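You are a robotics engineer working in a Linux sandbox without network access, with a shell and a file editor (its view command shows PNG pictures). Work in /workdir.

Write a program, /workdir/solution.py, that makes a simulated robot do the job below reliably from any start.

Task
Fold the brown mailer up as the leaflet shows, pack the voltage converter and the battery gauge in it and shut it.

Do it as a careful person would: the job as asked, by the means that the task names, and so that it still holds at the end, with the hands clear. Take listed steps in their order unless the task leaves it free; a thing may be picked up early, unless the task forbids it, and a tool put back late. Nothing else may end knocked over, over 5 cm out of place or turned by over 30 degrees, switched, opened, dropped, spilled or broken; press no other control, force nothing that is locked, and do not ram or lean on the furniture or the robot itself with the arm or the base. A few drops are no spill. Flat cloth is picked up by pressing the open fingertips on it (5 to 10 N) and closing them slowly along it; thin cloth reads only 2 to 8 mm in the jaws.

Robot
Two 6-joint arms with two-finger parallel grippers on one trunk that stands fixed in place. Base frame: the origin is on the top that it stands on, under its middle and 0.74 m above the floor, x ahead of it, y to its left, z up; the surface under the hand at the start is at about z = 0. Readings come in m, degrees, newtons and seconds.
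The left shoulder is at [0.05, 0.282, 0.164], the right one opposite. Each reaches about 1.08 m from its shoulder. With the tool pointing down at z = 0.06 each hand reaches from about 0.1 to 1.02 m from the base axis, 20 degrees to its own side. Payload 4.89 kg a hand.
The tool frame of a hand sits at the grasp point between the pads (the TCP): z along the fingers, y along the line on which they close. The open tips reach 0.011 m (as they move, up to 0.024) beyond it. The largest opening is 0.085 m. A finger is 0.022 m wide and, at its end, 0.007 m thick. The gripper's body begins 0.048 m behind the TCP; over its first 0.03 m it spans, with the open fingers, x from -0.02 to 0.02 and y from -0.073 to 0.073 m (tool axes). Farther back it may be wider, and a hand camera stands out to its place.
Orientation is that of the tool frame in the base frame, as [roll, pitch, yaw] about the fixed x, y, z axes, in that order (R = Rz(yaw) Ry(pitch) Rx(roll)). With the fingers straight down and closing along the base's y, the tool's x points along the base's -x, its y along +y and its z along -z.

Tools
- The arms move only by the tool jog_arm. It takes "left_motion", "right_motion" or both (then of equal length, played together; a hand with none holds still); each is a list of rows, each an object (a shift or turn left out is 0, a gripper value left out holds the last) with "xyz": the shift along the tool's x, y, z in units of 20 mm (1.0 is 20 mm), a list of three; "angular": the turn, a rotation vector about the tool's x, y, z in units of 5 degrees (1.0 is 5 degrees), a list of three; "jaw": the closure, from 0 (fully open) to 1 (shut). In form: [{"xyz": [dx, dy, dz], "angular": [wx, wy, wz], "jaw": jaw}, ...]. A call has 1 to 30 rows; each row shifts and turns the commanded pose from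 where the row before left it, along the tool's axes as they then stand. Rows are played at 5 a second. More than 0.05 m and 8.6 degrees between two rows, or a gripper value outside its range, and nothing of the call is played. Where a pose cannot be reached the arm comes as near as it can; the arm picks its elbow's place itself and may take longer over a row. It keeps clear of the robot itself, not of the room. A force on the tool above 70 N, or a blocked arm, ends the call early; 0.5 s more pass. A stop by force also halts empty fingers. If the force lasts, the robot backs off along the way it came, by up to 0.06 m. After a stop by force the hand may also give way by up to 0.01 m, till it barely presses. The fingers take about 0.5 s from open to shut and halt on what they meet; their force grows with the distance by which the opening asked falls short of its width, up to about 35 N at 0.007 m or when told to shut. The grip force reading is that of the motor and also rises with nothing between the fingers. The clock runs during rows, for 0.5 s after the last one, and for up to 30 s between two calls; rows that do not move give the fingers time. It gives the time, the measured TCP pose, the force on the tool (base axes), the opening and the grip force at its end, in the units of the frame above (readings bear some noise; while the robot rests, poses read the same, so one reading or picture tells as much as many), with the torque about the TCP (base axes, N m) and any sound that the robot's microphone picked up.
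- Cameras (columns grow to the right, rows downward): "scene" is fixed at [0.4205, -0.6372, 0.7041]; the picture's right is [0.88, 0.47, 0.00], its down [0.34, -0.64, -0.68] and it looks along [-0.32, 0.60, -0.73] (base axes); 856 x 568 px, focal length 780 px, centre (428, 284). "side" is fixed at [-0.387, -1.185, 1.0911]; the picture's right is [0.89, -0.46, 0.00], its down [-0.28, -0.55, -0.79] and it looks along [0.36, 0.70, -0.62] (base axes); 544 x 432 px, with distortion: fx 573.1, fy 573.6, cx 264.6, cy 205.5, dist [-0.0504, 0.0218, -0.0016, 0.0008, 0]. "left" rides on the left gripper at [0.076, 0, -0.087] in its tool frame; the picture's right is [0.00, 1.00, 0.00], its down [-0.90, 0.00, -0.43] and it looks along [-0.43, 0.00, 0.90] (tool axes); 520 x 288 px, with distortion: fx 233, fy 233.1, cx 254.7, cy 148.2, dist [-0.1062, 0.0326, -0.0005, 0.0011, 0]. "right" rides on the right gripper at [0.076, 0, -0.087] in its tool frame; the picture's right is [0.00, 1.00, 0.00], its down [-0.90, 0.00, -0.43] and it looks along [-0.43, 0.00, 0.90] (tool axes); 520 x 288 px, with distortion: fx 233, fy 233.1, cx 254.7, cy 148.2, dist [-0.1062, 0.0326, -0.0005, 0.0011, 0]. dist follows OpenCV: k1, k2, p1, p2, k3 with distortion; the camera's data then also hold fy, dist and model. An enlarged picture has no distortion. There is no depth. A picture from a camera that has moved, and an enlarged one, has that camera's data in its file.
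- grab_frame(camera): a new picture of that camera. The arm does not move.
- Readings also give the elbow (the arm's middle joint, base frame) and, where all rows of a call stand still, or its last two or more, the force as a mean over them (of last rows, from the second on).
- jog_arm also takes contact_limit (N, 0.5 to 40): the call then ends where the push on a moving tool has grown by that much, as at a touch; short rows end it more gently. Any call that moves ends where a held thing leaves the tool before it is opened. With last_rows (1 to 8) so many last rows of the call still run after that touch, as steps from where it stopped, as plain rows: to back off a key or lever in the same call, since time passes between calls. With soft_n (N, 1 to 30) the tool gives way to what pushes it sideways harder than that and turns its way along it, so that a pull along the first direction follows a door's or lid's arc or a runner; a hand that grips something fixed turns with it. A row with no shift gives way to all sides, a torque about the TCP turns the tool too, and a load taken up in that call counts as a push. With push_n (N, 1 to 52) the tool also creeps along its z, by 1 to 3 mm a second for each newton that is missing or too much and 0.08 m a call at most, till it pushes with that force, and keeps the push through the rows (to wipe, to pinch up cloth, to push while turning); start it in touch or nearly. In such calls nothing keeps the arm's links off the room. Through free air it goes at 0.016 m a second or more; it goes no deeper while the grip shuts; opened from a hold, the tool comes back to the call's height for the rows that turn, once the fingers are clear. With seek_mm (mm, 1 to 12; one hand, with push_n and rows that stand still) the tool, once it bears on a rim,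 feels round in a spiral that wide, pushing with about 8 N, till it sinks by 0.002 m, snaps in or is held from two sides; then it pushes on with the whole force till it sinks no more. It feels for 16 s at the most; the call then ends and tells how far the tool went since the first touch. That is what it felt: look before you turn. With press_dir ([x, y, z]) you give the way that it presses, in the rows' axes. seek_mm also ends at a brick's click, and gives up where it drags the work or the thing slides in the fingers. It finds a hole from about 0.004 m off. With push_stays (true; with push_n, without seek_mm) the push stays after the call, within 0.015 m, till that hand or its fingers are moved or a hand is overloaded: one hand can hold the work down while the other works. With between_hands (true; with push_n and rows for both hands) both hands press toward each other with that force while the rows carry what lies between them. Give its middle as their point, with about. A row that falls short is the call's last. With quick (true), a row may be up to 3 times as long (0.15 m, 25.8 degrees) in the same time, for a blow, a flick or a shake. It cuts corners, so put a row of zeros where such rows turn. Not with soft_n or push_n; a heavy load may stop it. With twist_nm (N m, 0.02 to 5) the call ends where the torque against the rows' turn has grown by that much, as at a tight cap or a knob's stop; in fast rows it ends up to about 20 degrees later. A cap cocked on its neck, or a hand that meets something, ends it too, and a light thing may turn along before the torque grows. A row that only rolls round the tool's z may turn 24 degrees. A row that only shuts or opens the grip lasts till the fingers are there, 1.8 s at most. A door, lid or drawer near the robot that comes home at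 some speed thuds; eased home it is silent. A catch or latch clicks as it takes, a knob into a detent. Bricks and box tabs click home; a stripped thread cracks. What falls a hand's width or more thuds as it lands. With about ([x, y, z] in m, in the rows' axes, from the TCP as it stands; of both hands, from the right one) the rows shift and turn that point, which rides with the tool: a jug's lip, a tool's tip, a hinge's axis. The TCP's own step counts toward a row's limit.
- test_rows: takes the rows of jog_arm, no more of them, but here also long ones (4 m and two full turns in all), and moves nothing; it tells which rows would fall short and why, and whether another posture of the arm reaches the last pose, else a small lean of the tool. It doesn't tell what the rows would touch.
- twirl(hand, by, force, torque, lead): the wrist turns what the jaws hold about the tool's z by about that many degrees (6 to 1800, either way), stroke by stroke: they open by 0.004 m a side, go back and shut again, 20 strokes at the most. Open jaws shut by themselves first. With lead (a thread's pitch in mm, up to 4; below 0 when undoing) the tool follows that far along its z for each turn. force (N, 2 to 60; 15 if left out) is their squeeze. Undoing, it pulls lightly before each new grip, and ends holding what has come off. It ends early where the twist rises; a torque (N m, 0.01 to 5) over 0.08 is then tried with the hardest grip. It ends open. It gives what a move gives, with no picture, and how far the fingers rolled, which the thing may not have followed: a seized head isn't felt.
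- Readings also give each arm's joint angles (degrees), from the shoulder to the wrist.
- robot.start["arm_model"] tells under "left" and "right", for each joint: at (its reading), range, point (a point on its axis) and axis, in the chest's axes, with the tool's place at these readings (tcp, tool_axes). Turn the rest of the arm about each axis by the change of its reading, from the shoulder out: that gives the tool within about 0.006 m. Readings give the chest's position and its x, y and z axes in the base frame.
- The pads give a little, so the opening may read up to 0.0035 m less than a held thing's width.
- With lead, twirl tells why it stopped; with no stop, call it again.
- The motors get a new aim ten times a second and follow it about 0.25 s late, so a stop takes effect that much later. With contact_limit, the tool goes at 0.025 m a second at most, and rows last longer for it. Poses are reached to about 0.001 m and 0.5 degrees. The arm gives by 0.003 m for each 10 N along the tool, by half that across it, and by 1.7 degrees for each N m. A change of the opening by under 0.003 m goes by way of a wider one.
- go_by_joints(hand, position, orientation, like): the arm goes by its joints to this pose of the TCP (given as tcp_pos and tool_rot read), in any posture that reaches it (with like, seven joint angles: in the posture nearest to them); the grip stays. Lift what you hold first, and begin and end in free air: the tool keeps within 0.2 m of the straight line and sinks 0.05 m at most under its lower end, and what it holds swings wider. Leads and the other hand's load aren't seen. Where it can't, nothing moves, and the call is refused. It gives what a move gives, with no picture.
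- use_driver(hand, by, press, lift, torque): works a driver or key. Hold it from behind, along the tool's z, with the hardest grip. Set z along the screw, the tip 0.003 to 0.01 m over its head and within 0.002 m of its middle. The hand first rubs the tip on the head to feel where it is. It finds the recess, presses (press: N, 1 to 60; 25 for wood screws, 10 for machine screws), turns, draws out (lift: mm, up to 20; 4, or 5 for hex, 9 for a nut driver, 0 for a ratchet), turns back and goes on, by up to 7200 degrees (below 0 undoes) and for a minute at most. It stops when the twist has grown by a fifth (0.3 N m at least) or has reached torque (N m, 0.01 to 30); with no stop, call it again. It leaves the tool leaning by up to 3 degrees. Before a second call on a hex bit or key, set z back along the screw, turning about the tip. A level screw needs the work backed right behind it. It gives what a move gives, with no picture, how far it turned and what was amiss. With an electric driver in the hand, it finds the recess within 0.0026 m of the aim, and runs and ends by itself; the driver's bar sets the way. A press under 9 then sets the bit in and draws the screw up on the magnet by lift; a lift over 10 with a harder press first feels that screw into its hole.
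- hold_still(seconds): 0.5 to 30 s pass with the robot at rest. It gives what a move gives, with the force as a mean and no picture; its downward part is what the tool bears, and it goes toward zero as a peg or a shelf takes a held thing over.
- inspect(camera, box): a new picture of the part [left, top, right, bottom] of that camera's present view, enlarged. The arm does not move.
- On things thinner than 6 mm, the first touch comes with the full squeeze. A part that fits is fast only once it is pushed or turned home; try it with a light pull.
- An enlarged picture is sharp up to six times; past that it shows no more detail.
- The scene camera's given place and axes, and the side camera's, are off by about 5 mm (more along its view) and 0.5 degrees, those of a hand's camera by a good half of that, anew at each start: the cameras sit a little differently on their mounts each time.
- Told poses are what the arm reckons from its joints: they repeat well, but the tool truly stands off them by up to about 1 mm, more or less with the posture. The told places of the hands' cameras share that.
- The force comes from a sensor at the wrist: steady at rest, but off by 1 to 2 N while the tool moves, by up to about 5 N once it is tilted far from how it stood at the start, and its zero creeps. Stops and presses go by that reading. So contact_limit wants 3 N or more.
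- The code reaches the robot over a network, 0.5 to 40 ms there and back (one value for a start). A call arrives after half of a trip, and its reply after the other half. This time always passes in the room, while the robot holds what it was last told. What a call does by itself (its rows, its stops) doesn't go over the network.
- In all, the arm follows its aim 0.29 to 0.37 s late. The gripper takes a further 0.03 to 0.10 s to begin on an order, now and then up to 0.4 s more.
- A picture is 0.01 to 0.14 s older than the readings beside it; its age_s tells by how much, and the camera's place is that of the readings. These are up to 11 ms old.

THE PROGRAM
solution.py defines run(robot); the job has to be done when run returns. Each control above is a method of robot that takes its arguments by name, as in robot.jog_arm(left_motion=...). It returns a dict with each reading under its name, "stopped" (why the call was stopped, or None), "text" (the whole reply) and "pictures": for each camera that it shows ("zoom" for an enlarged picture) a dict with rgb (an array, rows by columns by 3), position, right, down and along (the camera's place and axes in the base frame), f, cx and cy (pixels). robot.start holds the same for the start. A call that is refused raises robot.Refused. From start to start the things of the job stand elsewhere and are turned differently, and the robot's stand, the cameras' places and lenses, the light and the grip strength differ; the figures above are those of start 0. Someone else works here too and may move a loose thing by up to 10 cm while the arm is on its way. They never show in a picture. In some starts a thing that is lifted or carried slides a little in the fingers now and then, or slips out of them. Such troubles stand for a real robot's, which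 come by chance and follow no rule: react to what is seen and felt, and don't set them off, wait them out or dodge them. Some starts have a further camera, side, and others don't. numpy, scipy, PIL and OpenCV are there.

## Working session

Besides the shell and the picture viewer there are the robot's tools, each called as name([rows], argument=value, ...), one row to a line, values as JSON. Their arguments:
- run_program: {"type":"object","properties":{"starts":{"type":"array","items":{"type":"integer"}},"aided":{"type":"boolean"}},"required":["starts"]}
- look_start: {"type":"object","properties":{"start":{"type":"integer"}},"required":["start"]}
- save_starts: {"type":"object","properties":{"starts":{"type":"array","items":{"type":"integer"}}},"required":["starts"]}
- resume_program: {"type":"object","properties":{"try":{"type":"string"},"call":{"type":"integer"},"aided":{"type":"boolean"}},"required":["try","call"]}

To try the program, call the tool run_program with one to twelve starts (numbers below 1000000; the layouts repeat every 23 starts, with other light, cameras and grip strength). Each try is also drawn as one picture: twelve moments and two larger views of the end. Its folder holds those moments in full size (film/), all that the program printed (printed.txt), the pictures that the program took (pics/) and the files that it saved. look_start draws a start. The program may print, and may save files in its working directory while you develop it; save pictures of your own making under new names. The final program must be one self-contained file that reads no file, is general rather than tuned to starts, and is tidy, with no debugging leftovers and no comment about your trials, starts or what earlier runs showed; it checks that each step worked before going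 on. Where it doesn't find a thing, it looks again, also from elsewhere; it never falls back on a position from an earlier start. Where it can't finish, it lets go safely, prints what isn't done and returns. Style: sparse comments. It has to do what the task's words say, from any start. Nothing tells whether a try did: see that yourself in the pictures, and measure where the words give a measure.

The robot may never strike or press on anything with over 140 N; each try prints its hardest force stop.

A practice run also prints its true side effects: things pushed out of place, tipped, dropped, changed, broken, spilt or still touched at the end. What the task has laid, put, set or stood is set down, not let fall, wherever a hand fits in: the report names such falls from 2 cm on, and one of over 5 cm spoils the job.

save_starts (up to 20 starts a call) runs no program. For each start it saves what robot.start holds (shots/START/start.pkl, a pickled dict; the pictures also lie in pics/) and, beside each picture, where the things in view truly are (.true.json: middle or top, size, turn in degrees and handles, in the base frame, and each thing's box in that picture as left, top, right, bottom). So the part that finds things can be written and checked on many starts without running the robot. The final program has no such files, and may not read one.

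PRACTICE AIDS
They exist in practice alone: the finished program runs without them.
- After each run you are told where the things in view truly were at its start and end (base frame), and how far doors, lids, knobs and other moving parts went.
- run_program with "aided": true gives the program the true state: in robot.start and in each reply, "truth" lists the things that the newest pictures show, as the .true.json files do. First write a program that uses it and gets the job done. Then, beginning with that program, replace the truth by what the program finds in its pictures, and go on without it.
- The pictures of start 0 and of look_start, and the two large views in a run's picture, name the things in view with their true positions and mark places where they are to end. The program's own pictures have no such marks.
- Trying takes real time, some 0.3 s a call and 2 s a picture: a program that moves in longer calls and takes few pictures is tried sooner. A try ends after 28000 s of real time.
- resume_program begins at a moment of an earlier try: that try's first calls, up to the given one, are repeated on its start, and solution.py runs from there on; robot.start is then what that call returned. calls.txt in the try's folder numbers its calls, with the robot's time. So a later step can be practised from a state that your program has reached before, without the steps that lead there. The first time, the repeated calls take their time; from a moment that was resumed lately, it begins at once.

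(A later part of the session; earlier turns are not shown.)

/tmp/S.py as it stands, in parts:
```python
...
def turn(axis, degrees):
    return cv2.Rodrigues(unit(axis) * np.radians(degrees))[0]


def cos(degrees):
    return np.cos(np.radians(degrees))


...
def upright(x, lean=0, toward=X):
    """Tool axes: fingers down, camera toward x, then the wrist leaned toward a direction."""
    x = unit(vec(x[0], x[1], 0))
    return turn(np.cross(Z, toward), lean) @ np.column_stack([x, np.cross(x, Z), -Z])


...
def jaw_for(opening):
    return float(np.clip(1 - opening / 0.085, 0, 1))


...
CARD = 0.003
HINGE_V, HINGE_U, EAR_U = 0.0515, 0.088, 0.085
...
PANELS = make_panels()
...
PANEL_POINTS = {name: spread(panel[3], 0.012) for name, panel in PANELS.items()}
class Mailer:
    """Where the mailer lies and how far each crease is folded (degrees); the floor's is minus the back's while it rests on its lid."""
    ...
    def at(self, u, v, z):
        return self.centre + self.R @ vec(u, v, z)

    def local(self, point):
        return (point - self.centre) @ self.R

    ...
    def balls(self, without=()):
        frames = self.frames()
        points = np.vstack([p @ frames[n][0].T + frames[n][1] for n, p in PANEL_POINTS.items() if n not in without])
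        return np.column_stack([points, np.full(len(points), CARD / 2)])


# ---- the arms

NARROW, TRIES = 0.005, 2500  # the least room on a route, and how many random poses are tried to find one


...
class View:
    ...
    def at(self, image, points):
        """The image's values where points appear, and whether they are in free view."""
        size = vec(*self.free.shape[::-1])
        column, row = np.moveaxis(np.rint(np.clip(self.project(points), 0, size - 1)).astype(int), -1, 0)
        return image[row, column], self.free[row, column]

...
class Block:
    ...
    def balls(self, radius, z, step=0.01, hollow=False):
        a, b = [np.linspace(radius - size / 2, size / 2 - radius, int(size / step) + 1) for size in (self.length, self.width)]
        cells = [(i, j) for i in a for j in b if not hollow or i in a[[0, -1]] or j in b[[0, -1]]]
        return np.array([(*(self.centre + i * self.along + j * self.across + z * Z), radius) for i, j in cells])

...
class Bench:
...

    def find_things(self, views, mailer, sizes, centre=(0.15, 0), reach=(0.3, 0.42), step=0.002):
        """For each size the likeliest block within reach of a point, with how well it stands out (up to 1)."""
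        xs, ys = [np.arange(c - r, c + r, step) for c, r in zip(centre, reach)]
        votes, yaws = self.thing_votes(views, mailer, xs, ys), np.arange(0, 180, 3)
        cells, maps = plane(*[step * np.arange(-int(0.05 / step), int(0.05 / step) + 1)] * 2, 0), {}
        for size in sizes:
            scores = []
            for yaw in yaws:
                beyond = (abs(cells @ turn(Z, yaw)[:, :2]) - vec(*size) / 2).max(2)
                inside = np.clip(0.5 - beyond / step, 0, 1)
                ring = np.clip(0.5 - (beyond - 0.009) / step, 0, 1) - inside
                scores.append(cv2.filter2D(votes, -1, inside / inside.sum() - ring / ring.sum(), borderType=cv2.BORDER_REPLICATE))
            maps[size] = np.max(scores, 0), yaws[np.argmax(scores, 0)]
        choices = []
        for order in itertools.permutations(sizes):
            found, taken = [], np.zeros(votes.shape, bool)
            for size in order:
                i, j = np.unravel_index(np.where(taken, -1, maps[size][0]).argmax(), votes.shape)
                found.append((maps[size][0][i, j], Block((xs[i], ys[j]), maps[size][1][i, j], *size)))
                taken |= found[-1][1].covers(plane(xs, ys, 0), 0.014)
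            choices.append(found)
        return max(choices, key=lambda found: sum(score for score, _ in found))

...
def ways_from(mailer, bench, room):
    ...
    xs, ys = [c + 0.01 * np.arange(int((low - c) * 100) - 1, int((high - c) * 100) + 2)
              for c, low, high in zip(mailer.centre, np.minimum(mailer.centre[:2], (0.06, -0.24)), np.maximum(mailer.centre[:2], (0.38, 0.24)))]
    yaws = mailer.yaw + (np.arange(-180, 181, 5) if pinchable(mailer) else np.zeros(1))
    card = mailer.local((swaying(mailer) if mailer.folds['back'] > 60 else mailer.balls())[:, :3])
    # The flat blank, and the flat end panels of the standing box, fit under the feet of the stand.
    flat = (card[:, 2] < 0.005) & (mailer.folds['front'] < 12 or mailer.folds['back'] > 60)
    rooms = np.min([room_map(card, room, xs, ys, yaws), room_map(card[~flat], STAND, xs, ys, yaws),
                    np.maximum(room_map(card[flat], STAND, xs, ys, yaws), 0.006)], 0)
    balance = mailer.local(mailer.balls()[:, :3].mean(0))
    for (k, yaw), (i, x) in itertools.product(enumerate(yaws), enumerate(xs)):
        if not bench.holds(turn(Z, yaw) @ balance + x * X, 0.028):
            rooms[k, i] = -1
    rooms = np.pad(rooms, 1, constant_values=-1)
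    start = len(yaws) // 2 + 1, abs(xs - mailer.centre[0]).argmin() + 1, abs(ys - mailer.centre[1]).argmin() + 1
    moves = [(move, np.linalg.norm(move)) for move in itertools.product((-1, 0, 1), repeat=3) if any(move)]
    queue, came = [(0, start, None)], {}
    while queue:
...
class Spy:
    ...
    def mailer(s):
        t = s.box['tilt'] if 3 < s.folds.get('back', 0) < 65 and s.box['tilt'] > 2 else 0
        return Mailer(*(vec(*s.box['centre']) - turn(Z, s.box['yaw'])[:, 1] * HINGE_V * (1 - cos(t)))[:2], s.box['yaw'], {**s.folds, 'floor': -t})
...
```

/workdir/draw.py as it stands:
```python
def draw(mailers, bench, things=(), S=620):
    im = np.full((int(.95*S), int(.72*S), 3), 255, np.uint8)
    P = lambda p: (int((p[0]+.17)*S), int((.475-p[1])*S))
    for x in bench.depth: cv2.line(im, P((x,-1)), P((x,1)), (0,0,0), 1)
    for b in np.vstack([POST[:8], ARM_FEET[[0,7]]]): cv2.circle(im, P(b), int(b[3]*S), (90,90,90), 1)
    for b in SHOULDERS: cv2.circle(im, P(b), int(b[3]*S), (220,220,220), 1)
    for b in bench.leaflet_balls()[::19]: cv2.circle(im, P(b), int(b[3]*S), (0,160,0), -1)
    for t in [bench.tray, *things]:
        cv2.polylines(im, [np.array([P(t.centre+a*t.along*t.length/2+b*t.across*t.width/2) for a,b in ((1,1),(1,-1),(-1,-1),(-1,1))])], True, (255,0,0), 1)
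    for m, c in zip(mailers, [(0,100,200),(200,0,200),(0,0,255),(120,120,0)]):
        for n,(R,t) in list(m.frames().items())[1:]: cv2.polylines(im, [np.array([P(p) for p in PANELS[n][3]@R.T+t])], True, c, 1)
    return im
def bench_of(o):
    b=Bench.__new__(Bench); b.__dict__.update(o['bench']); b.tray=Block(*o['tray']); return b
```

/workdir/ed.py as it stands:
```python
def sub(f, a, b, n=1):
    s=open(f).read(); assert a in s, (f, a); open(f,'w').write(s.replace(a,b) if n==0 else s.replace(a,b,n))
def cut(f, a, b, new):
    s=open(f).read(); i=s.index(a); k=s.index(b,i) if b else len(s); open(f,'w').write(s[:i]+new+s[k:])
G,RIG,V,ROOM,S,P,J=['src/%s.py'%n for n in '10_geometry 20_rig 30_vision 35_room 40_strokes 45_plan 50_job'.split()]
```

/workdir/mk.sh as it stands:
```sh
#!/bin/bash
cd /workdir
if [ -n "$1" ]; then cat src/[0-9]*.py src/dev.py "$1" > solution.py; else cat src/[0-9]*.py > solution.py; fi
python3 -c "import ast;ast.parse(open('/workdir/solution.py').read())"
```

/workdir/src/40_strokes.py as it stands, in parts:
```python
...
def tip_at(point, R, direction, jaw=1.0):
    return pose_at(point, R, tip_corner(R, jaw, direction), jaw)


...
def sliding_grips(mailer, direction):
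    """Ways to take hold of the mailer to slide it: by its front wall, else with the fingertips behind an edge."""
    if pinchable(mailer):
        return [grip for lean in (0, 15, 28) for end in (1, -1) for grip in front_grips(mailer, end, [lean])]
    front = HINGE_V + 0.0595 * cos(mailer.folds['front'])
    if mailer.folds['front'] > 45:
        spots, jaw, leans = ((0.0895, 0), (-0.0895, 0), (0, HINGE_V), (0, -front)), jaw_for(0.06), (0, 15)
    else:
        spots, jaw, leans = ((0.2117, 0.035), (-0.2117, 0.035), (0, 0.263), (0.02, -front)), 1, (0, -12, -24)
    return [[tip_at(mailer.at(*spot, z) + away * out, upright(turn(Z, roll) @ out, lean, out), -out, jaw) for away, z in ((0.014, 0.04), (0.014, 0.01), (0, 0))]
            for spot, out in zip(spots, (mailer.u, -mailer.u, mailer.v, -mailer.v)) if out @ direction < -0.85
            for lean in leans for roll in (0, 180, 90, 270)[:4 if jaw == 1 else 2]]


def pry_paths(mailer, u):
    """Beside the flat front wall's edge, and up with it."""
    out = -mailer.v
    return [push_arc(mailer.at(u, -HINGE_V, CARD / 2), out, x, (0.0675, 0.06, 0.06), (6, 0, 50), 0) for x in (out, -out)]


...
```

```bash
cd /workdir; cat src/20_rig.py src/dev.py t2.py e.py lg.sh tt.sh mkres.py
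```

```text
# ---- the arms

NARROW, TRIES = 0.005, 2500  # the least room on a route, and how many random poses are tried to find one


def around_shoulder(hand, path, bulge):
    """Bends a straight path into an arc about the arm's first axis."""
    axis = vec(0.06, 0.42 * SIDE[hand], 0)
    t = np.linspace(0, 1, len(path))
    (x0, y0, _), (x1, y1, _) = path[0][0] - axis, path[-1][0] - axis
    radius = np.interp(t, (0, 1), np.hypot((x0, x1), (y0, y1))) + bulge * np.sin(np.pi * t)
    angle = np.interp(t, (0, 1), np.arctan2((y0, y1), (x0, x1)))
    return [(axis + vec(r * np.cos(a), r * np.sin(a), p[2]), R, jaw) for r, a, (p, R, jaw) in zip(radius, angle, path)]


def random_route(ends, rooms, free, tries):
    """Two trees of poses grow from the ends toward random poses, and toward each other, till they meet."""
    def mark(pose):
        return np.append(pose[0], 0.06 * pose[1])

    def grow(side, target):
        branch = trees[side][np.linalg.norm(marks[side] - mark(target), axis=1).argmin()]
        steps = between(branch[-1], target, 0.04, 18)
        pose = (*steps[0][:2], branch[-1][2] if len(steps) > 1 else target[2])
        if not free([branch[-1], pose], NARROW if len(branch) > 1 else min(NARROW, rooms[side])):
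            return None
        trees[side].append(branch + [pose])
        marks[side].append(mark(pose))
        return len(steps) - 1

    trees, marks, chance = [[[pose]] for pose in ends], [[mark(pose)] for pose in ends], np.random.default_rng(0)
    for side in np.arange(tries) % 2:
        p, R, jaw = ends[side]
        axes = upright(turn(Z, chance.normal(0, 90)) @ R[:, 0], chance.uniform(0, 40), turn(Z, chance.uniform(0, 360)) @ X)
        left = grow(side, (p + chance.uniform((-0.25, -0.25, 0), 0.25), axes, jaw)) is not None
        while left:
            left = grow(1 - side, trees[side][-1][-1])
            if left == 0:
                way, path = trees[0][-1] + trees[1][-1][::-1], [0]
                while path[-1] < len(way) - 1:
                    path.append(next((k for k in range(len(way) - 1, path[-1] + 1, -1) if free([way[path[-1]], way[k]], NARROW)), path[-1] + 1))
                return [way[k] for k in path]
    return None


class Rig:
    """Keeps the commanded poses and turns paths of poses into rows."""

    def __init__(self, robot):
        self.robot, self.reading, self.clicks, self.barred = robot, robot.start, 0, []
        self.aim = {h: (*self.measured(h), jaw_for(robot.start[h + '_opening'])) for h in SIDE}

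    def measured(self, hand):
        return vec(*self.reading[hand + '_tcp_pos']), Rotation.from_euler('xyz', self.reading[hand + '_tool_rot'], True).as_matrix()

    def force(self, hand):
        return vec(*self.reading[hand + '_force'])

    def opening(self, hand):
        return self.reading[hand + '_opening']

    def rows(self, hand, path):
        rows, (p, R, _) = [], self.aim[hand]
        for q, S, jaw in path:
            rows.append({'xyz': (R.T @ (q - p) / 0.02).tolist(), 'angular': (np.degrees(rotvec(R.T @ S)) / 5).tolist(),
                         'jaw': float(np.clip(jaw, 0, 1))})
            p, R = q, S
        return rows

    def play(self, paths, carrying=False, **options):
        """Plays a path for one hand or both; False if that was stopped on the way."""
        count = max(map(len, paths.values()))
        paths = {h: list(path) + [path[-1]] * (count - len(path)) for h, path in paths.items()}
        first = 0
        while first < count:
            part = {h: path[first:first + 30] for h, path in paths.items()}
            self.reading = self.robot.jog_arm(**{h + '_motion': self.rows(h, path) for h, path in part.items()}, **options)
            self.aim.update({h: path[-1] for h, path in part.items()})
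            self.clicks += 'click' in self.reading['text']
            stop = self.reading['stopped']
            short = not stop and re.search(r'(left|right) hand out of reach.*?row (\d+)', self.reading['text'])
            if short and np.linalg.norm(self.measured(short[1])[0] - self.aim[short[1]][0]) > 0.008:
                self.barred += [(*pose[0], 0.012) for pose in part.get(short[1], [])[int(short[2]) - 1:][:1]]
                self.resync(short[1])
                raise Cramped('a hand cannot reach its place')
            if not stop:
                first += 30
                continue
            row = re.search(r'row (\d+)', stop)
            done = min(count - 1, first + (int(row[1]) - 1 if row else 0))
            self.aim = {h: (*self.measured(h), paths[h][done][2] if h in paths else self.aim[h][2]) for h in SIDE}
            if carrying or 'left the tool' not in stop:
                return False
            # Card that was only brushed by both pads counts as let go, too.
            first = done + 1
            rest = {h: through([self.aim[h], path[min(first, count - 1)]], step=0.01) + path[first + 1:] for h, path in paths.items()}
            return self.play(rest, **options)
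        return True

    def go(self, hand, *poses, step=0.04, swing=8.0, **options):
        return self.play({hand: through([self.aim[hand], *poses], step=step, swing=swing)}, **options)

    def move(self, hand, *poses, **options):
        if not self.go(hand, *poses, **options):
            raise Trouble(f"the {hand} hand was stopped: {self.reading['stopped']}")

    def grip(self, hand, jaw, rows=2):
        self.play({hand: [(*self.aim[hand][:2], jaw)] * rows})

    def touch(self, hand, shift, force=4.0, step=0.002):
        """Moves till the tool meets something; True if it did."""
        return not self.go(hand, shifted(self.aim[hand], shift), step=step, contact_limit=force)

    def press(self, hand, force):
        """Bears down with this force till the hand is next moved."""
        pose = self.aim[hand]
        self.play({hand: [pose] * 6}, push_n=force, push_stays=True, press_dir=(pose[1].T @ -Z).tolist())
        self.resync(hand)

    def wait(self, seconds):
        self.reading = self.robot.hold_still(seconds=seconds)

    def bodies(self, hand):
        return bulk(hand, [self.aim[hand]])

    def route(self, hand, goal, hard, load=None, tries=TRIES, start=None, bodies=None):
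        """A path to the goal that keeps clear of everything, or None; narrow ones are taken in short steps."""
        ends, bodies = (start or self.aim[hand], goal), self.bodies(OTHER[hand]) if bodies is None else bodies

        def free(path, need):
            return clearance(hand, path[:1] + through(path, step=0.012, swing=4), hard, bodies, load, need) >= need

        def raised(pose, height, along_tool):
            return shifted(pose, max(0, height - pose[0][2]) * (pose[1][:, 2] / min(-0.7, pose[1][2, 2]) if along_tool else Z))

        rooms = [clearance(hand, [pose], hard, bodies, load) - 0.002 for pose in ends]
        for margin, height in itertools.product((0.02, 0.01, NARROW), (0, 0.06, 0.11, 0.16, 0.22, 0.3)):
            exits = [[p for p in (raised(pose, height, False), raised(pose, height, True)) if free([pose, p], min(margin, room))][:1]
                     for pose, room in zip(ends, rooms)]
            for a, b, bulge, extra in itertools.product(*exits, (None, 0, -0.05, 0.08), (0, 360)):
                middle = [a] + between(a, b, 0.03, 7, extra)
                middle = middle if bulge is None else around_shoulder(hand, middle, bulge)
                if free(middle, margin):
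                    return through([ends[0]] + middle + [goal], step=0.04 if margin > NARROW else 0.012)
        path = random_route(ends, rooms, free, tries)
        return path and through(path, step=0.012, swing=4)

    def travel(self, hand, goal, hard, load=None):
        path = self.route(hand, goal, hard, load)
        if path is None:
            raise Cramped(f'the {hand} hand finds no free way')
        if not self.play({hand: path + [goal]}, carrying=load is not None):
            raise Trouble(f"the {hand} hand was stopped on its way: {self.reading['stopped']}")
        self.resync(hand)
        if np.linalg.norm(self.aim[hand][0] - goal[0]) > 0.0015:
            self.move(hand, goal)
            self.resync(hand)

    def resync(self, hand):
        """In free air the hand stands where it is aimed."""
        self.aim[hand] = (*self.measured(hand), self.aim[hand][2])


# ======== dev only
import time, pickle
QUIET = True
np.set_printoptions(precision=4, suppress=True, linewidth=160)
def tname(n):
    w = n[13:].split()
    s = {'left': -1, 'right': 1}.get(w[0])
    rest = ' '.join(w[1:] if s else w)
    key = {'front wall': 'front', 'back wall': 'back', 'lid': 'lid', 'tuck flap': 'flap', 'outer wall': 'outer', 'wall top': 'top', 'inner wall': 'inner', 'lid wing': 'wing'}.get(rest, rest)
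    return (key, s) if s else key
def short(k): return k if isinstance(k, str) else ''.join(w[0] for w in k[0].split()) + '+-'[k[1] < 0]
class Spy:
    """robot proxy that keeps the newest truth"""
    def __init__(s, robot):
        s._r = robot; s.start = robot.start; s.Refused = robot.Refused; s.truth = robot.start.get('truth', []); s.folds = {}; s.n = 0; s.box = None
        s._take(robot.start)
    def _take(s, r):
        if r.get('truth'):
            s.truth = r['truth']
            for t in s.truth:
                if t['name'] == 'brown mailer': s.box = t
                elif 'now' in t and t['name'].startswith('brown mailer'): s.folds[tname(t['name'])] = t['now']
    def __getattr__(s, name):
        def f(**kw):
            r = getattr(s._r, name)(**kw); s.n += 1; s._take(r)
            if r.get('stopped') and not (kw.get('contact_limit', 99) < 10 and 'changed by' in r['stopped']): print('   [%d] stop: %s' % (s.n, r['stopped'][11:75]))
            if name not in ('grab_frame', 'inspect') and s.box:
                m = s.mailer()
                with open('trace.txt', 'a') as o:
                    print(s.n, '%.0f' % r['time'], name[0], ' '.join('%s=%s' % (k[:9], v if not isinstance(v, list) else len(v)) for k, v in kw.items() if k != 'press_dir').replace('left_moti', 'L').replace('right_mot', 'R'), 'STOP' * bool(r.get('stopped')),
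                          *['| %s %s o%.1f F%s' % (h[0], (m.local(vec(*r[h + '_tcp_pos'])) * 1000).round(1).tolist(), r[h + '_opening'] * 1000, (vec(*r[h + '_force']) @ m.R).round(1).tolist()) for h in SIDE if r[h + '_tcp_pos'][2] < .33],
                          '| box', *s.box['centre'], s.box['yaw'], s.box['tilt'], ' '.join('%s=%.0f' % (short(k), v) for k, v in s.folds.items() if abs(v) > 1.5), file=o)
            if name == 'jog_arm':
                extra = [l for l in r['text'].split('\n') if not l.startswith(('time', 'left_', 'right_', 'chest', 'left joints', 'right joints', 'stopped'))]
                extra = [l for l in extra if not l.startswith('stopped') and 'the commanded pose' not in l and 'stops so far' not in l]
                if extra: print('   [%d]' % s.n, str(extra)[:200])
                if 'leant' in r['text'] or 'out of reach' in r['text']:
                    for h in SIDE: print('    ', h, r[h + '_tcp_pos'], r[h + '_tool_rot'], 'elbow', r[h + '_elbow'])
            return r
        return f
    def mailer(s):
        t = s.box['tilt'] if 3 < s.folds.get('back', 0) < 65 and s.box['tilt'] > 2 else 0
        return Mailer(*(vec(*s.box['centre']) - turn(Z, s.box['yaw'])[:, 1] * HINGE_V * (1 - cos(t)))[:2], s.box['yaw'], {**s.folds, 'floor': -t})
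    def thing(s, name): return next((t for t in s.truth if t['name'] == name), None)
def tell(rig, tag, *cams):
    s = rig.robot
    for c in cams: s.grab_frame(camera=c)
    m = s.mailer()
    print('[%d] t=%.0f %s' % (s.n, rig.reading['time'], tag), s.box['centre'], s.box['yaw'], 'tilt', s.box['tilt'], ' '.join('%s=%.0f' % (short(k), v) for k, v in s.folds.items() if abs(v) > 1.5 and not (isinstance(k, tuple) and k[0] != 'wing' and abs(v - 90) < 7 and QUIET)),
          '|', *['%s F%s' % (h[0], (rig.force(h) @ m.R).round(1)) for h in SIDE])
    return m


def why(hand, path, hard, bodies=NOTHING):
    up, lo, slack = arm_balls(hand, path); own = hand_balls(path)
    apart = np.linalg.norm(own[:, PADS:, None, :3] - up[:, None, :, :3], axis=3) - own[:, PADS:, None, 3] - up[:, None, :, 3]
    x, y, z, r = np.hstack([own[:, PADS:], lo, up]).T
    t = {'reach': slack, 'self': apart.min(), 'table': (z - r).min() + .01, 'behind': (x - r).min() + ELBOW_ROOM[0], 'beside': ELBOW_ROOM[1] - (abs(y) + r).max()}
    for n, p in (('hand', own), ('lower', lo), ('upper', up)):
        for k, b in (('post', POST), ('room', hard), ('other', bodies)): t[n + '-' + k] = gap(p, b)
    n = min(t, key=t.get); return '%s %.0f' % (n, t[n] * 1000)
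def explain(works, room, place=None):
    for w in works:
        for h in w.hands:
            pl = place or w.mailer; out = []
            for st in w.steps:
                who = h if st.leading else OTHER[h]; hard = np.vstack([room, placed(st.tall, w.mailer, pl)])
                P = [[carried(p, w.mailer, pl) for p in sampled(path)] for path in st.paths]
                k = int(np.argmax([min(r, clearance(who, p, hard)) for r, p in zip(st.rooms, P)]))
                out.append('%s#%d card %.0f %s' % (who[0], k, st.rooms[k] * 1000, why(who, P[k], hard)))
            print('  end', w.end, 'space %.0f' % (1000 * gap(placed(w.space, w.mailer, pl), np.vstack([room, POST]))), ' ; '.join(out))
# dry run up to the failure; saves the state
exec(open('dry.py').read().split("if __name__")[0])
for N in map(int,sys.argv[1:]):
    j=dry(N)
    pickle.dump(dict(m=(*j.mailer.centre[:2],j.mailer.yaw,j.mailer.folds),things=[(t.centre,t.yaw,t.length,t.width) for t in j.things.values()],aim=j.rig.aim),open('/tmp/state%d.pkl'%N,'wb'))
import sys, traceback
LIMIT = 5
_run = run
def fs(folds, ref=None, tol=0):
    return ' '.join('%s=%.0f' % (short(k), v) for k, v in folds.items() if (abs(v - ref[k]) > tol if ref else abs(v) > 1.5))
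class Dev(Job):
    n = 0; troubles = 0
    def log(s, *a): print('[%d] t=%.0f' % (s.robot.n, s.rig.reading['time']), *a, flush=True)
    def truth(s): return s.robot.mailer() if s.robot.box else None
    def err(s, m):
        t = s.truth()
        return (*(t.local(m.centre)[:2] * 1000), wrap(m.yaw - t.yaw)) if t else (0, 0, 0)
    def dump(s, tag, views, prior, **more):
        t = s.truth(); s.n += 1
        pickle.dump(dict(tag=tag, views=[(v.name, {**v.picture, 'rgb': cv2.imencode('.png', v.rgb)[1]}, v.aims) for v in views], mounts={k: v.copy() for k, v in s.mounts.items()},
                         prior=prior and (*prior.centre[:2], prior.yaw, prior.folds), truth=t and (*t.centre[:2], t.yaw, t.folds), wood=s.bench and s.bench.wood, **more), open('d%02d_%s.pkl' % (s.n, tag), 'wb'))
    def snap(s, hand):
        v = Job.snap(s, hand); v.aims = dict(s.rig.aim); s.recent = (getattr(s, 'recent', []) + [v])[-8:]; return v
    def survey(s):
        Job.survey(s); b = s.bench
        s.dump('survey', s.recent, s.mailer, bench=dict(wood=b.wood, depth=b.depth, leaflet=b.leaflet), tray=b.tray and (b.tray.centre, b.tray.yaw, b.tray.length, b.tray.width), things=[(t.centre, t.yaw, t.length, t.width) for t in s.things.values()])
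        s.log('survey err %.1f %.1f %.1f' % s.err(s.mailer), 'agree %.2f' % agreement(s.recent, s.mailer), 'leaf', np.round(b.leaflet, 2), b.depth, 'things', len(s.things))
    def locate(s, scans=()):
        prior = s.mailer
        try: views = Job.locate(s, scans)
        except Trouble as e:
            s.log('LOCATE FAILED'); s.dump('locate', s.recent, prior, scans=scans); raise
        s.dump('locate', views, prior, scans=scans)
        t = s.truth(); m = s.mailer
        if not t: s.log('  seen', m.centre[:2], '%.0f' % m.yaw, 'agree %.2f' % agreement(views, m), fs(m.folds, prior.folds, 2)); return views
        e = s.err(m); bad = max(map(abs, e)) > 3; T = {k: v for k, v in t.folds.items() if isinstance(k, str) or k[0] not in WALL or k[1] in s.open_ends() or k[0] == 'outer'}
        s.log('  seen err %.1f %.1f %.1f' % e, 'BAD' * bool(bad), 'moved %.0f %.0f %.0f' % s.err(prior), 'agree %.2f' % agreement(views, m), '| true', fs(T, prior.folds, 5), '| est', fs({k: m.folds[k] for k in T}, T, 6))
        return views
    def confirm(s, hand):
        prior = s.mailer; n = s.robot.n
        try: Job.confirm(s, hand)
        finally:
            e = s.err(prior)
            if s.robot.n > n: s.dump('confirm', s.recent[-1:], prior)
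            if max(map(abs, e)) > 4: s.log('  confirm: truly off %.1f %.1f %.1f' % e)
    def slide(s, place, hand, path):
        s.log('  slide', hand, place.centre[:2], place.yaw); Job.slide(s, place, hand, path)
    def arrange(s, f):
        t = time.process_time(); w, h, p = Job.arrange(s, f)
        s.log('  plan', h, w.end, 'room %.0f' % (1000 * w.choose(h, s.mailer, s.room(), s.bench, -1, .02)[0]), [[q is k for q in st.paths].index(True) for st, k in zip(w.steps, p)], 'cpu %.0f' % (time.process_time() - t)); return w, h, p
    def take_stock(s):
        n = s.robot.n
        try: Job.take_stock(s)
        finally:
            if s.robot.n > n:
                s.dump('stock', s.recent, s.mailer); s.log('  stock', [t.centre[:2].round(3).tolist() for t in s.things.values()], [round(u * 1000) for u in s.packed.values()])
    def do(s, name, step, done, scans):
        def logged():
            s.log(name)
            try: step()
            except Trouble as e:
                s.troubles += 1
                if s.troubles > LIMIT: raise RuntimeError(str(e))
                raise
        Job.do(s, name, logged, done, scans)
def run(robot):
    out = sys.stdout; sys.stdout = open('log.txt', 'w')
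    robot = Spy(robot); job = Dev(robot)
    try:
        job.survey()
        for step in job.steps(): job.do(*step)
        msg = 'DONE'
    except Exception as e:
        print(' < '.join('%s:%d' % (x.name, x.lineno) for x in traceback.extract_tb(e.__traceback__)[::-1][:5])); msg = 'FAIL %r' % e
    t = job.truth(); job.log(msg, t and fs(t.folds)); sys.stdout = out; print(msg)
#!/bin/bash
# lg.sh run [from] [width]: the lines of a log that tell of something unusual
python3 - "$@" <<'PY'
import sys,re
run=sys.argv[1]; a=int(sys.argv[2]) if len(sys.argv)>2 else 0; w=int(sys.argv[3]) if len(sys.argv)>3 else 130; b=int(sys.argv[4]) if len(sys.argv)>4 else 10**6
n=0; last=None; out=[]
for l in open('runs/%s/log.txt'%run):
    l=l.rstrip(); m=re.match(r' *\[(\d+)\]',l)
    if m: n=int(m[1])
    if n<a or n>b: continue
    l=re.sub(r",? ?'hardest press[^']*'",'',l); l=re.sub(r' t=\d+','',l); l=re.sub(r' +',' ',l); l=re.sub(r' cpu \d+','',l).strip()
    l=re.sub(r'(t[+-]=(8\d|90|79) i[+-]=(9\d|100))|be[+-]=-[23]\d','',l); l=re.sub(r' +',' ',l)
    l=l.replace('out of reach, approached as far as the arm can','OOR').replace('the force on the tool ','F ')
    if re.search(r'stops so far|confirm agree|^File|Traceback|heard: click|run_path|\] \[\]$|^\^|^raise |changed by as much|held thing left',l): continue
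    if re.match(r'\[\d+\] [a-z]*ing[a-z ]*$',l): continue
    m=re.match(r'\[\d+\] seen err (\S+) (\S+) (\S+) moved (\S+) (\S+) (\S+) agree (\S+) \| true(.*)\| est(.*)',l)
    if m and max(abs(float(x)) for x in m.groups()[:3])<2 and max(abs(float(x)) for x in m.groups()[3:6])<8 and float(m[7])>.2 and not m[9].strip(): continue
    if l.startswith('[') and ' slide ' in l: l=l[:l.index(']')+1]+' slide'
    k=re.sub(r'[-\d.]+','',l)
    if k==last and not 'plan' in l: continue
    last=k; out.append(l[:w])
s=''
for l in out:
    l=re.sub(r'^(\[\d+\]) plan (.)\w+ (\S+) room (\S+) \[(.*)\]',lambda m:'%s P %s%s r%s %s'%(m[1],m[2],m[3],m[4],m[5].replace(' ','')),l)
    s+=(' ; ' if (' P ' in l or l.endswith('slide')) and s else '\n')+l
print(s.strip())
PY
#!/bin/bash
# tt.sh run from to [width]
awk -v a=$2 -v b=$3 '$1>=a && $1<=b' runs/$1/trace.txt | sed -E 's/ be[+-]=-[23][0-9]//g; s/contact_l/cl/; s/seconds=//; s/, /,/g; s/ 0.002 / /; s/\| box/|/' | cut -c1-${4:-230}
"""mkres.py RUN DUMP body.py : builds solution.py that restores the job's state from a dump and runs body(job)"""
import sys,pickle,base64,glob,os
run,n,body=sys.argv[1:4]
d=pickle.load(open(glob.glob('runs/%s/d%02d_*.pkl'%(run,int(n)))[0],'rb')); s=pickle.load(open('runs/%s/d01_survey.pkl'%run,'rb'))
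blob=base64.b64encode(pickle.dumps(dict(mounts=d['mounts'],prior=d['prior'],truth=d['truth'],bench=s['bench'],tray=s['tray'],things=s['things']))).decode()
open('/tmp/tail.py','w').write(open('e.py').read()+'''
import base64
D=pickle.loads(base64.b64decode(%r))
'''%blob+open(body).read()+'''
def run(robot):
    out = sys.stdout; sys.stdout = open('log.txt', 'w')
    robot = Spy(robot); job = Dev(robot); job.mounts.update(D['mounts']); job.n = 100
    job.bench = b = Bench.__new__(Bench); b.__dict__.update(D['bench']); b.tray = Block(*D['tray'])
    job.fixed = np.vstack([b.leaflet_balls(), b.tray.balls(.006, .006, hollow=True)])
    job.mailer = Mailer(*D['truth']); robot.folds = {**D['truth'][3], **robot.folds}; robot.folds.pop('floor')
    try:
        body(job); msg = 'DONE'
    except Exception as e:
        print(' < '.join('%s:%d' % (x.name, x.lineno) for x in traceback.extract_tb(e.__traceback__)[::-1][:5])); msg = 'FAIL %r' % e
    t = job.truth(); job.log(msg, t and fs(t.folds)); sys.stdout = out; print(msg)
''')
os.system('./mk.sh /tmp/tail.py')
```

```bash
cd /workdir; cat tv.py st.py dry.py; ls runs | tail -8; ls runs/065*; 
```

```text
"""helpers to load vision dumps"""
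import glob, os, sys
exec(open('/tmp/S.py').read())
def load(p):
    d=pickle.load(open(p,'rb')); mounts=d['mounts']; views=[]
    for name,pic,aims in d['views']:
        pic=dict(pic); pic['rgb']=cv2.imdecode(pic['rgb'],1)
        views.append(View(name,pic,np.vstack([POST,ARM_FEET,*[all_balls(h,[a]) for h,a in aims.items()]]),mounts))
    M=lambda t: t and Mailer(*t)
    return d,views,M(d['prior']),M(d['truth'])
def bench_of(p):
    d=pickle.load(open(os.path.dirname(p)+'/d01_survey.pkl','rb'))
    b=Bench.__new__(Bench); b.__dict__.update(d['bench']); b.tray=Block(*d['tray']); return b
exec(open('/workdir/dry.py').read().split("if __name__")[0]); exec(open('/workdir/draw.py').read())
def state(N):
    s=pickle.load(open('/tmp/state%d.pkl'%N,'rb')); b=bench_of(B[N]); th=[Block(*t) for t in s['things']]
    room=np.vstack([b.leaflet_balls(),b.tray.balls(.006,.006,hollow=True)]+[t.balls(.009,.011) for t in th])
    return Mailer(*s['m']),b,room,th
"""offline dry run on the surveyed benches: no pictures, nominal folds"""
import sys, traceback, os
exec(open('/tmp/S.py').read())
from fake import Fake
B=pickle.load(open('benches.pkl','rb'))
L=pickle.load(open('layouts.pkl','rb'))
fit_mailer=lambda v,m,s:m
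class Dry(Job):
    def snap(s,hand): return None
    def confirm(s,hand): pass
    def look(s,hand,*a,**k):
        s.snap=lambda h:1; r=Job.look(s,hand,*a,**k)
        if not r: s.out.append('NOLOOK')
        return r
    def locate(s,scans=()): s.look_round(s.mailer.at(0,.02,.05),-s.mailer.v,(40,30,20,8))
    def take_stock(s): pass
    def lock_tab(s,*a): return True
    def pry_front(s):
        _,hand,(press,pry)=s.arrange(pry_works); s.hold_down(OTHER[hand],press,32,pry[0]); s.travel(hand,pry[0]); s.expect({'front':17})
    def pinch(s,hand,path): s.rig.move(hand,path[1]); s.rig.grip(hand,1)
    def slide(s,place,hand,path):
        s.out.append('->%s(%.0f,%.0f,%.0f)'%(hand[0],*place.centre[:2]*100,place.yaw)); s.rig.press=lambda *a:0; Job.slide(s,place,hand,path)
    def arrange(s,f):
        w,h,p=Job.arrange(s,f); r=w.choose(h,s.mailer,s.room(),s.bench,-1,.02)[0]
        s.out.append('%s%s%.0f%s'%(h[0].upper(),'-0+'[w.end+1],r*1000,''.join('.%d'%[q is k for q in st.paths].index(True) for st,k in zip(w.steps,p)) if len(p)>4 else '')); return w,h,p
    def carry_thing(s,thing,spots,height):
        hand,grip,spot=s.transfer(thing,spots,height); s.travel(hand,grip[0]); b=thing.balls(.009,.01); del s.things[thing.size]
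        s.load=np.column_stack([(b[:,:3]-grip[1][0])@grip[1][1],b[:,3]]); s.travel(hand,set_down(grip[1],thing,spot,height)[0]); s.load=None
        if s.in_mailer(spot): s.packed[thing.size]=s.mailer.local(spot.centre)[0]
        s.out.append('[%s (%.0f,%.0f)]'%(hand[0],*spot.centre[:2]*100)); return spot
def dry(n):
    f=Fake(n); j=Dry(f); o=B[n]; j.out=[]; t=time.time()
    for h in SIDE: f.put(h,REST[h])
    j.rig=Rig(f); j.rig.touch=lambda hand,shift,**k: j.rig.go(hand,shifted(j.rig.aim[hand],shift*.5))
    go=j.rig.go; j.rig.go=lambda *a,contact_limit=None,**k: go(*a,**k)
    op=j.rig.opening; j.rig.opening=lambda h: .0095 if j.rig.aim[h][2]==1 and abs(abs(j.mailer.local(j.rig.aim[h][0])[0])-.085)<.006 else op(h)
    j.mailer=Mailer(*o['m']); j.bench=b=Bench.__new__(Bench); b.__dict__.update(o['bench']); b.tray=Block(*o['tray'])
    j.fixed=np.vstack([b.leaflet_balls(),b.tray.balls(.006,.006,hollow=True)]); j.things={z:Block(L[n][k][:2],L[n][k][3],*z) for z,k in zip(SIZES,('voltage converter','battery gauge'))}
    try:
        for name,step,done,scans in j.steps():
            if os.environ.get('V'): print(n,*j.out,flush=True)
            j.out.append('| '+name.split()[0][:2]+name.split()[-1][:2])
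            j.shunned=[]
            while not done():
                try: step()
                except Cramped as e:
                    j.out.append('CRAMPED(%s)'%str(e)[4:20]); j.shunned.append(j.mailer)
                    if len(j.shunned)>2: raise
                j.clear_off()
                if scans: j.locate()
    except Trouble as e: j.out.append('FAIL '+str(e)+' @'+'<'.join(x.name for x in traceback.extract_tb(e.__traceback__)[::-1][1:4]))
    print(n,'(%.0f,%.0f,%.0f)'%(o['m'][0]*100,o['m'][1]*100,o['m'][2]),*j.out,'cpu %.0f t %.0f'%(time.time()-t,f.t),flush=True)
    return j
if __name__=='__main__':
    for n in map(int,sys.argv[1:]): dry(n)
063_start33
064_start39
065_start38
065_start40
065_start41
065_start42
065_start46
065_start62
runs/065_start38:
calls.txt
d01_survey.pkl
d02_confirm.pkl
d03_locate.pkl
d04_confirm.pkl
d05_locate.pkl
d06_confirm.pkl
d07_locate.pkl
d08_confirm.pkl
d09_locate.pkl
d10_confirm.pkl
d11_locate.pkl
d12_confirm.pkl
d13_locate.pkl
d14_confirm.pkl
d15_locate.pkl
d16_confirm.pkl
d17_locate.pkl
d18_confirm.pkl
d19_locate.pkl
d20_confirm.pkl
d21_locate.pkl
d22_locate.pkl
d23_locate.pkl
d24_confirm.pkl
d25_locate.pkl
d26_locate.pkl
d27_stock.pkl
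d28_locate.pkl
d29_stock.pkl
d30_locate.pkl
d31_stock.pkl
d32_locate.pkl
d33_stock.pkl
film
film.png
log.txt
pics
printed.txt
solution.py
trace.txt

runs/065_start40:
calls.txt
d01_survey.pkl
d02_confirm.pkl
d03_locate.pkl
d04_confirm.pkl
d05_locate.pkl
d06_confirm.pkl
d07_locate.pkl
d08_confirm.pkl
d09_locate.pkl
d10_confirm.pkl
d11_locate.pkl
d12_confirm.pkl
d13_locate.pkl
d14_confirm.pkl
d15_locate.pkl
d16_confirm.pkl
d17_locate.pkl
d18_confirm.pkl
d19_locate.pkl
d20_confirm.pkl
d21_locate.pkl
d22_confirm.pkl
d23_locate.pkl
d24_stock.pkl
d25_confirm.pkl
d26_locate.pkl
d27_confirm.pkl
d28_locate.pkl
d29_stock.pkl
d30_locate.pkl
d31_confirm.pkl
d32_locate.pkl
d33_confirm.pkl
d34_locate.pkl
d35_confirm.pkl
d36_locate.pkl
d37_confirm.pkl
d38_locate.pkl
d39_confirm.pkl
d40_locate.pkl
d41_confirm.pkl
d42_locate.pkl
d43_confirm.pkl
d44_locate.pkl
film
film.png
log.txt
pics
printed.txt
solution.py
trace.txt

runs/065_start41:
calls.txt
d01_survey.pkl
d02_confirm.pkl
d03_locate.pkl
d04_locate.pkl
d05_locate.pkl
d06_locate.pkl
d07_locate.pkl
d08_locate.pkl
d09_confirm.pkl
d10_locate.pkl
d11_confirm.pkl
d12_locate.pkl
d13_confirm.pkl
d14_locate.pkl
d15_confirm.pkl
d16_locate.pkl
d17_confirm.pkl
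d18_locate.pkl
d19_confirm.pkl
d20_locate.pkl
d21_confirm.pkl
d22_locate.pkl
d23_confirm.pkl
d24_locate.pkl
d25_confirm.pkl
d26_locate.pkl
d27_confirm.pkl
d28_locate.pkl
d29_confirm.pkl
d30_locate.pkl
d31_confirm.pkl
d32_locate.pkl
d33_confirm.pkl
d34_locate.pkl
d35_locate.pkl
d36_confirm.pkl
d37_locate.pkl
d38_stock.pkl
d39_confirm.pkl
d40_locate.pkl
d41_stock.pkl
d42_locate.pkl
d43_confirm.pkl
d44_locate.pkl
d45_confirm.pkl
d46_locate.pkl
d47_confirm.pkl
d48_locate.pkl
d49_confirm.pkl
d50_locate.pkl
d51_confirm.pkl
d52_locate.pkl
d53_confirm.pkl
d54_locate.pkl
d55_confirm.pkl
d56_locate.pkl
d57_confirm.pkl
d58_locate.pkl
film
film.png
log.txt
pics
printed.txt
solution.py
trace.txt

runs/065_start42:
calls.txt
d01_survey.pkl
d02_confirm.pkl
d03_locate.pkl
d04_confirm.pkl
d05_locate.pkl
d06_confirm.pkl
d07_locate.pkl
d08_confirm.pkl
d09_locate.pkl
d10_confirm.pkl
d11_locate.pkl
d12_confirm.pkl
d13_locate.pkl
d14_confirm.pkl
d15_locate.pkl
d16_confirm.pkl
d17_locate.pkl
d18_confirm.pkl
d19_locate.pkl
d20_locate.pkl
d21_confirm.pkl
d22_locate.pkl
d23_stock.pkl
d24_confirm.pkl
d25_locate.pkl
d26_stock.pkl
d27_locate.pkl
d28_confirm.pkl
d29_locate.pkl
d30_confirm.pkl
d31_locate.pkl
d32_confirm.pkl
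d33_locate.pkl
d34_confirm.pkl
d35_locate.pkl
d36_confirm.pkl
d37_locate.pkl
d38_confirm.pkl
d39_locate.pkl
d40_locate.pkl
d41_confirm.pkl
d42_locate.pkl
film
film.png
log.txt
pics
printed.txt
solution.py
trace.txt

runs/065_start46:
calls.txt
d01_survey.pkl
d02_confirm.pkl
d03_locate.pkl
d04_confirm.pkl
d05_locate.pkl
d06_confirm.pkl
d07_locate.pkl
d08_confirm.pkl
d09_locate.pkl
d10_confirm.pkl
d11_locate.pkl
d12_confirm.pkl
d13_locate.pkl
d14_confirm.pkl
d15_locate.pkl
d16_confirm.pkl
d17_locate.pkl
d18_confirm.pkl
d19_locate.pkl
d20_confirm.pkl
d21_locate.pkl
d22_confirm.pkl
d23_locate.pkl
d24_stock.pkl
d25_confirm.pkl
d26_locate.pkl
d27_confirm.pkl
d28_locate.pkl
d29_stock.pkl
d30_locate.pkl
d31_confirm.pkl
d32_locate.pkl
d33_confirm.pkl
d34_locate.pkl
d35_confirm.pkl
d36_locate.pkl
d37_confirm.pkl
d38_locate.pkl
d39_confirm.pkl
d40_locate.pkl
d41_confirm.pkl
d42_locate.pkl
film
film.png
log.txt
pics
printed.txt
solution.py
trace.txt

runs/065_start62:
calls.txt
d01_survey.pkl
d02_confirm.pkl
d03_locate.pkl
d04_confirm.pkl
d05_locate.pkl
d06_confirm.pkl
d07_locate.pkl
d08_confirm.pkl
d09_locate.pkl
d10_confirm.pkl
d11_locate.pkl
d12_confirm.pkl
d13_locate.pkl
d14_confirm.pkl
d15_locate.pkl
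d16_locate.pkl
d17_locate.pkl
d18_locate.pkl
d19_locate.pkl
d20_locate.pkl
film
film.png
log.txt
pics
printed.txt
solution.py
trace.txt
```

```bash
cd /workdir; export OMP_NUM_THREADS=1; PYTHONPATH=. python3 - <<'E'
from ed import *
sub(ROOM,"reach=(0.3, 0.42)","reach=(0.3, 0.52)")
cut(S,"    front = HINGE_V + 0.0595 * cos(mailer.folds['front'])","def pry_paths","""    front = HINGE_V + 0.0595 * cos(mailer.folds['front'])
    if mailer.folds['front'] > 45:
        ends, sides, jaw, leans, lever = [(0.0895, 0)], [(0, HINGE_V), (0, -front)], jaw_for(0.06), (0, 15), 0.04
    else:
        ends, jaw, leans, lever = [(0.2117, 0.033), (0.1327, 0.075), (0.1268, 0.168), (0.2117, -0.03)], 1, (0, -12, -24), 0.015
        sides = [(u, v) for u in (0, 0.025, -0.025, 0.05, -0.05) for v in (0.263, -front) if u or v > 0]
    edges = [(s * u, v, s * mailer.u) for u, v in ends for s in (1, -1)] + [(u, v, np.sign(v) * mailer.v) for u, v in sides]
    # A push that misses the middle of the weight turns the mailer.
    return [[tip_at(mailer.at(u, v, z) + away * out, upright(turn(Z, roll) @ out, lean, out), -out, jaw) for away, z in ((0.014, 0.04), (0.014, 0.01), (0, 0))]
            for u, v, out in edges if out @ direction < -0.85 and abs(np.cross(mailer.at(u, v, 0) - mailer.balance(), direction)[2]) < lever
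            for lean in leans for roll in (0, 180, 90, 270)[:4 if jaw == 1 else 2]]


""")
sub(G,"""        return np.column_stack([points, np.full(len(points), CARD / 2)])
""","""        return np.column_stack([points, np.full(len(points), CARD / 2)])

    def balance(self):
        frames = self.frames()
        middles = [frames[name][0] @ points.mean(0) + frames[name][1] for name, points in PANEL_POINTS.items()]
        return np.average(middles, 0, [cv2.contourArea(panel[3][:, :2].astype('f4')) for panel in PANELS.values()])
""")
sub(P,"mailer.local(mailer.balls()[:, :3].mean(0))","mailer.local(mailer.balance())")
E
grep -n "def cut" -A8 ed.py; sed -n 45,66p src/40_strokes.py; ./mk.sh e0.py; cp solution.py /tmp/S.py; python3 - <<'E'
exec(open('/tmp/S.py').read())
for f in ({}, {'front':80}, {'front':80,'back':90}):
    m=Mailer(0,0,0,f); print(m.balance(), m.balls()[:,:3].mean(0))
E
head -12 runs/065_start62/log.txt | cut -c1-200; head -14 runs/065_start41/log.txt | cut -c1-200
```

```text
3:def cut(f, a, b, new):
4-    s=open(f).read(); i=s.index(a); k=s.index(b,i) if b else len(s); open(f,'w').write(s[:i]+new+s[k:])
5-G,RIG,V,ROOM,S,P,J=['src/%s.py'%n for n in '10_geometry 20_rig 30_vision 35_room 40_strokes 45_plan 50_job'.split()]


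def front_grips(mailer, end, leans):
    """Ways to pinch the front wall toward one end: above it and on it."""
    (R, shift), angle = mailer.frames()['front'], mailer.folds['front'] - mailer.folds['floor']
    along, spot = -R[:, 1], R @ vec(0.035 * end, -HINGE_V - 0.024, CARD / 2) + shift
    return [[pose_at(spot + back * along, turn(mailer.u, 90 - angle) @ upright(x * mailer.u, lean, end * mailer.u), vec(0, 0, 0.024), jaw)
             for back, jaw in ((0.055, jaw_for(0.03)), (0, jaw_for(0.03)), (0, 1.0))] for lean in leans for x in (end, -end)]


def pinchable(mailer):
    return mailer.folds['front'] > 45 and mailer.folds['lid'] < 66


def sliding_grips(mailer, direction):
    """Ways to take hold of the mailer to slide it: by its front wall, else with the fingertips behind an edge."""
    if pinchable(mailer):
        return [grip for lean in (0, 15, 28) for end in (1, -1) for grip in front_grips(mailer, end, [lean])]
    front = HINGE_V + 0.0595 * cos(mailer.folds['front'])
    if mailer.folds['front'] > 45:
        ends, sides, jaw, leans, lever = [(0.0895, 0)], [(0, HINGE_V), (0, -front)], jaw_for(0.06), (0, 15), 0.04
    else:
[0.0014 0.053  0.0015] [-0.      0.0525  0.0015]
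[0.0014 0.0566 0.0057] [-0.      0.0561  0.0058]
[0.0014 0.0147 0.0476] [-0.      0.0143  0.0477]
[23] t=58 survey err 0.2 -0.2 -0.2 agree 0.27 leaf [0.4  0.09 2.  ] [-0.05   0.626] things 2
[23] t=58 clearing the work place
[37] t=108 prying up the front wall
[37] t=108   slide right [0.1197 0.1718] -101.24962402133744
[60] t=170   seen err 0.8 -0.5 0.1  moved 6 -40 15 agree 0.32 | true  | est 
[60] t=170   slide right [0.1572 0.1395] -115.93987609103291
[72] t=222   seen err 1.6 0.3 0.3  moved -1 3 -4 agree 0.33 | true  | est 
[72] t=222   plan left 0 room 5 [0, 0] cpu 30
[104] t=302   seen err 0.6 0.2 0.4  moved 2 -2 0 agree 0.33 | true  | est 
[104] t=302 folding the front wall
[104] t=302   plan left 1 room 3 [60, 8] cpu 5
[130] t=400   seen err 1.2 0.9 0.4  moved 2 -0 0 agree 0.32 | true  | est 
[26] t=61 survey err 1.6 -0.8 -0.1 agree 0.23 leaf [0.41 0.02 4.  ] [-0.054  0.622] things 2
[26] t=61 prying up the front wall
[26] t=61   slide right [0.1209 0.1746] -101.12966903788211
[49] t=141   seen err 1.8 -0.8 -0.0  moved 12 -33 13 agree 0.29 | true  | est 
prying up the front wall: the hands find no room to work
[58] t=195   seen err 1.7 -0.8 -0.1  moved 2 -1 -0 agree 0.28 | true  | est 
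[58] t=195 prying up the front wall
prying up the front wall: the hands find no room to work
[67] t=249   seen err 1.7 -0.8 -0.1  moved 2 -1 -0 agree 0.28 | true  | est 
[67] t=249 prying up the front wall
prying up the front wall: the hands find no room to work
[76] t=303   seen err 1.8 -0.8 -0.1  moved 2 -1 -0 agree 0.27 | true  | est 
[76] t=303 prying up the front wall
prying up the front wall: the hands find no room to work
```

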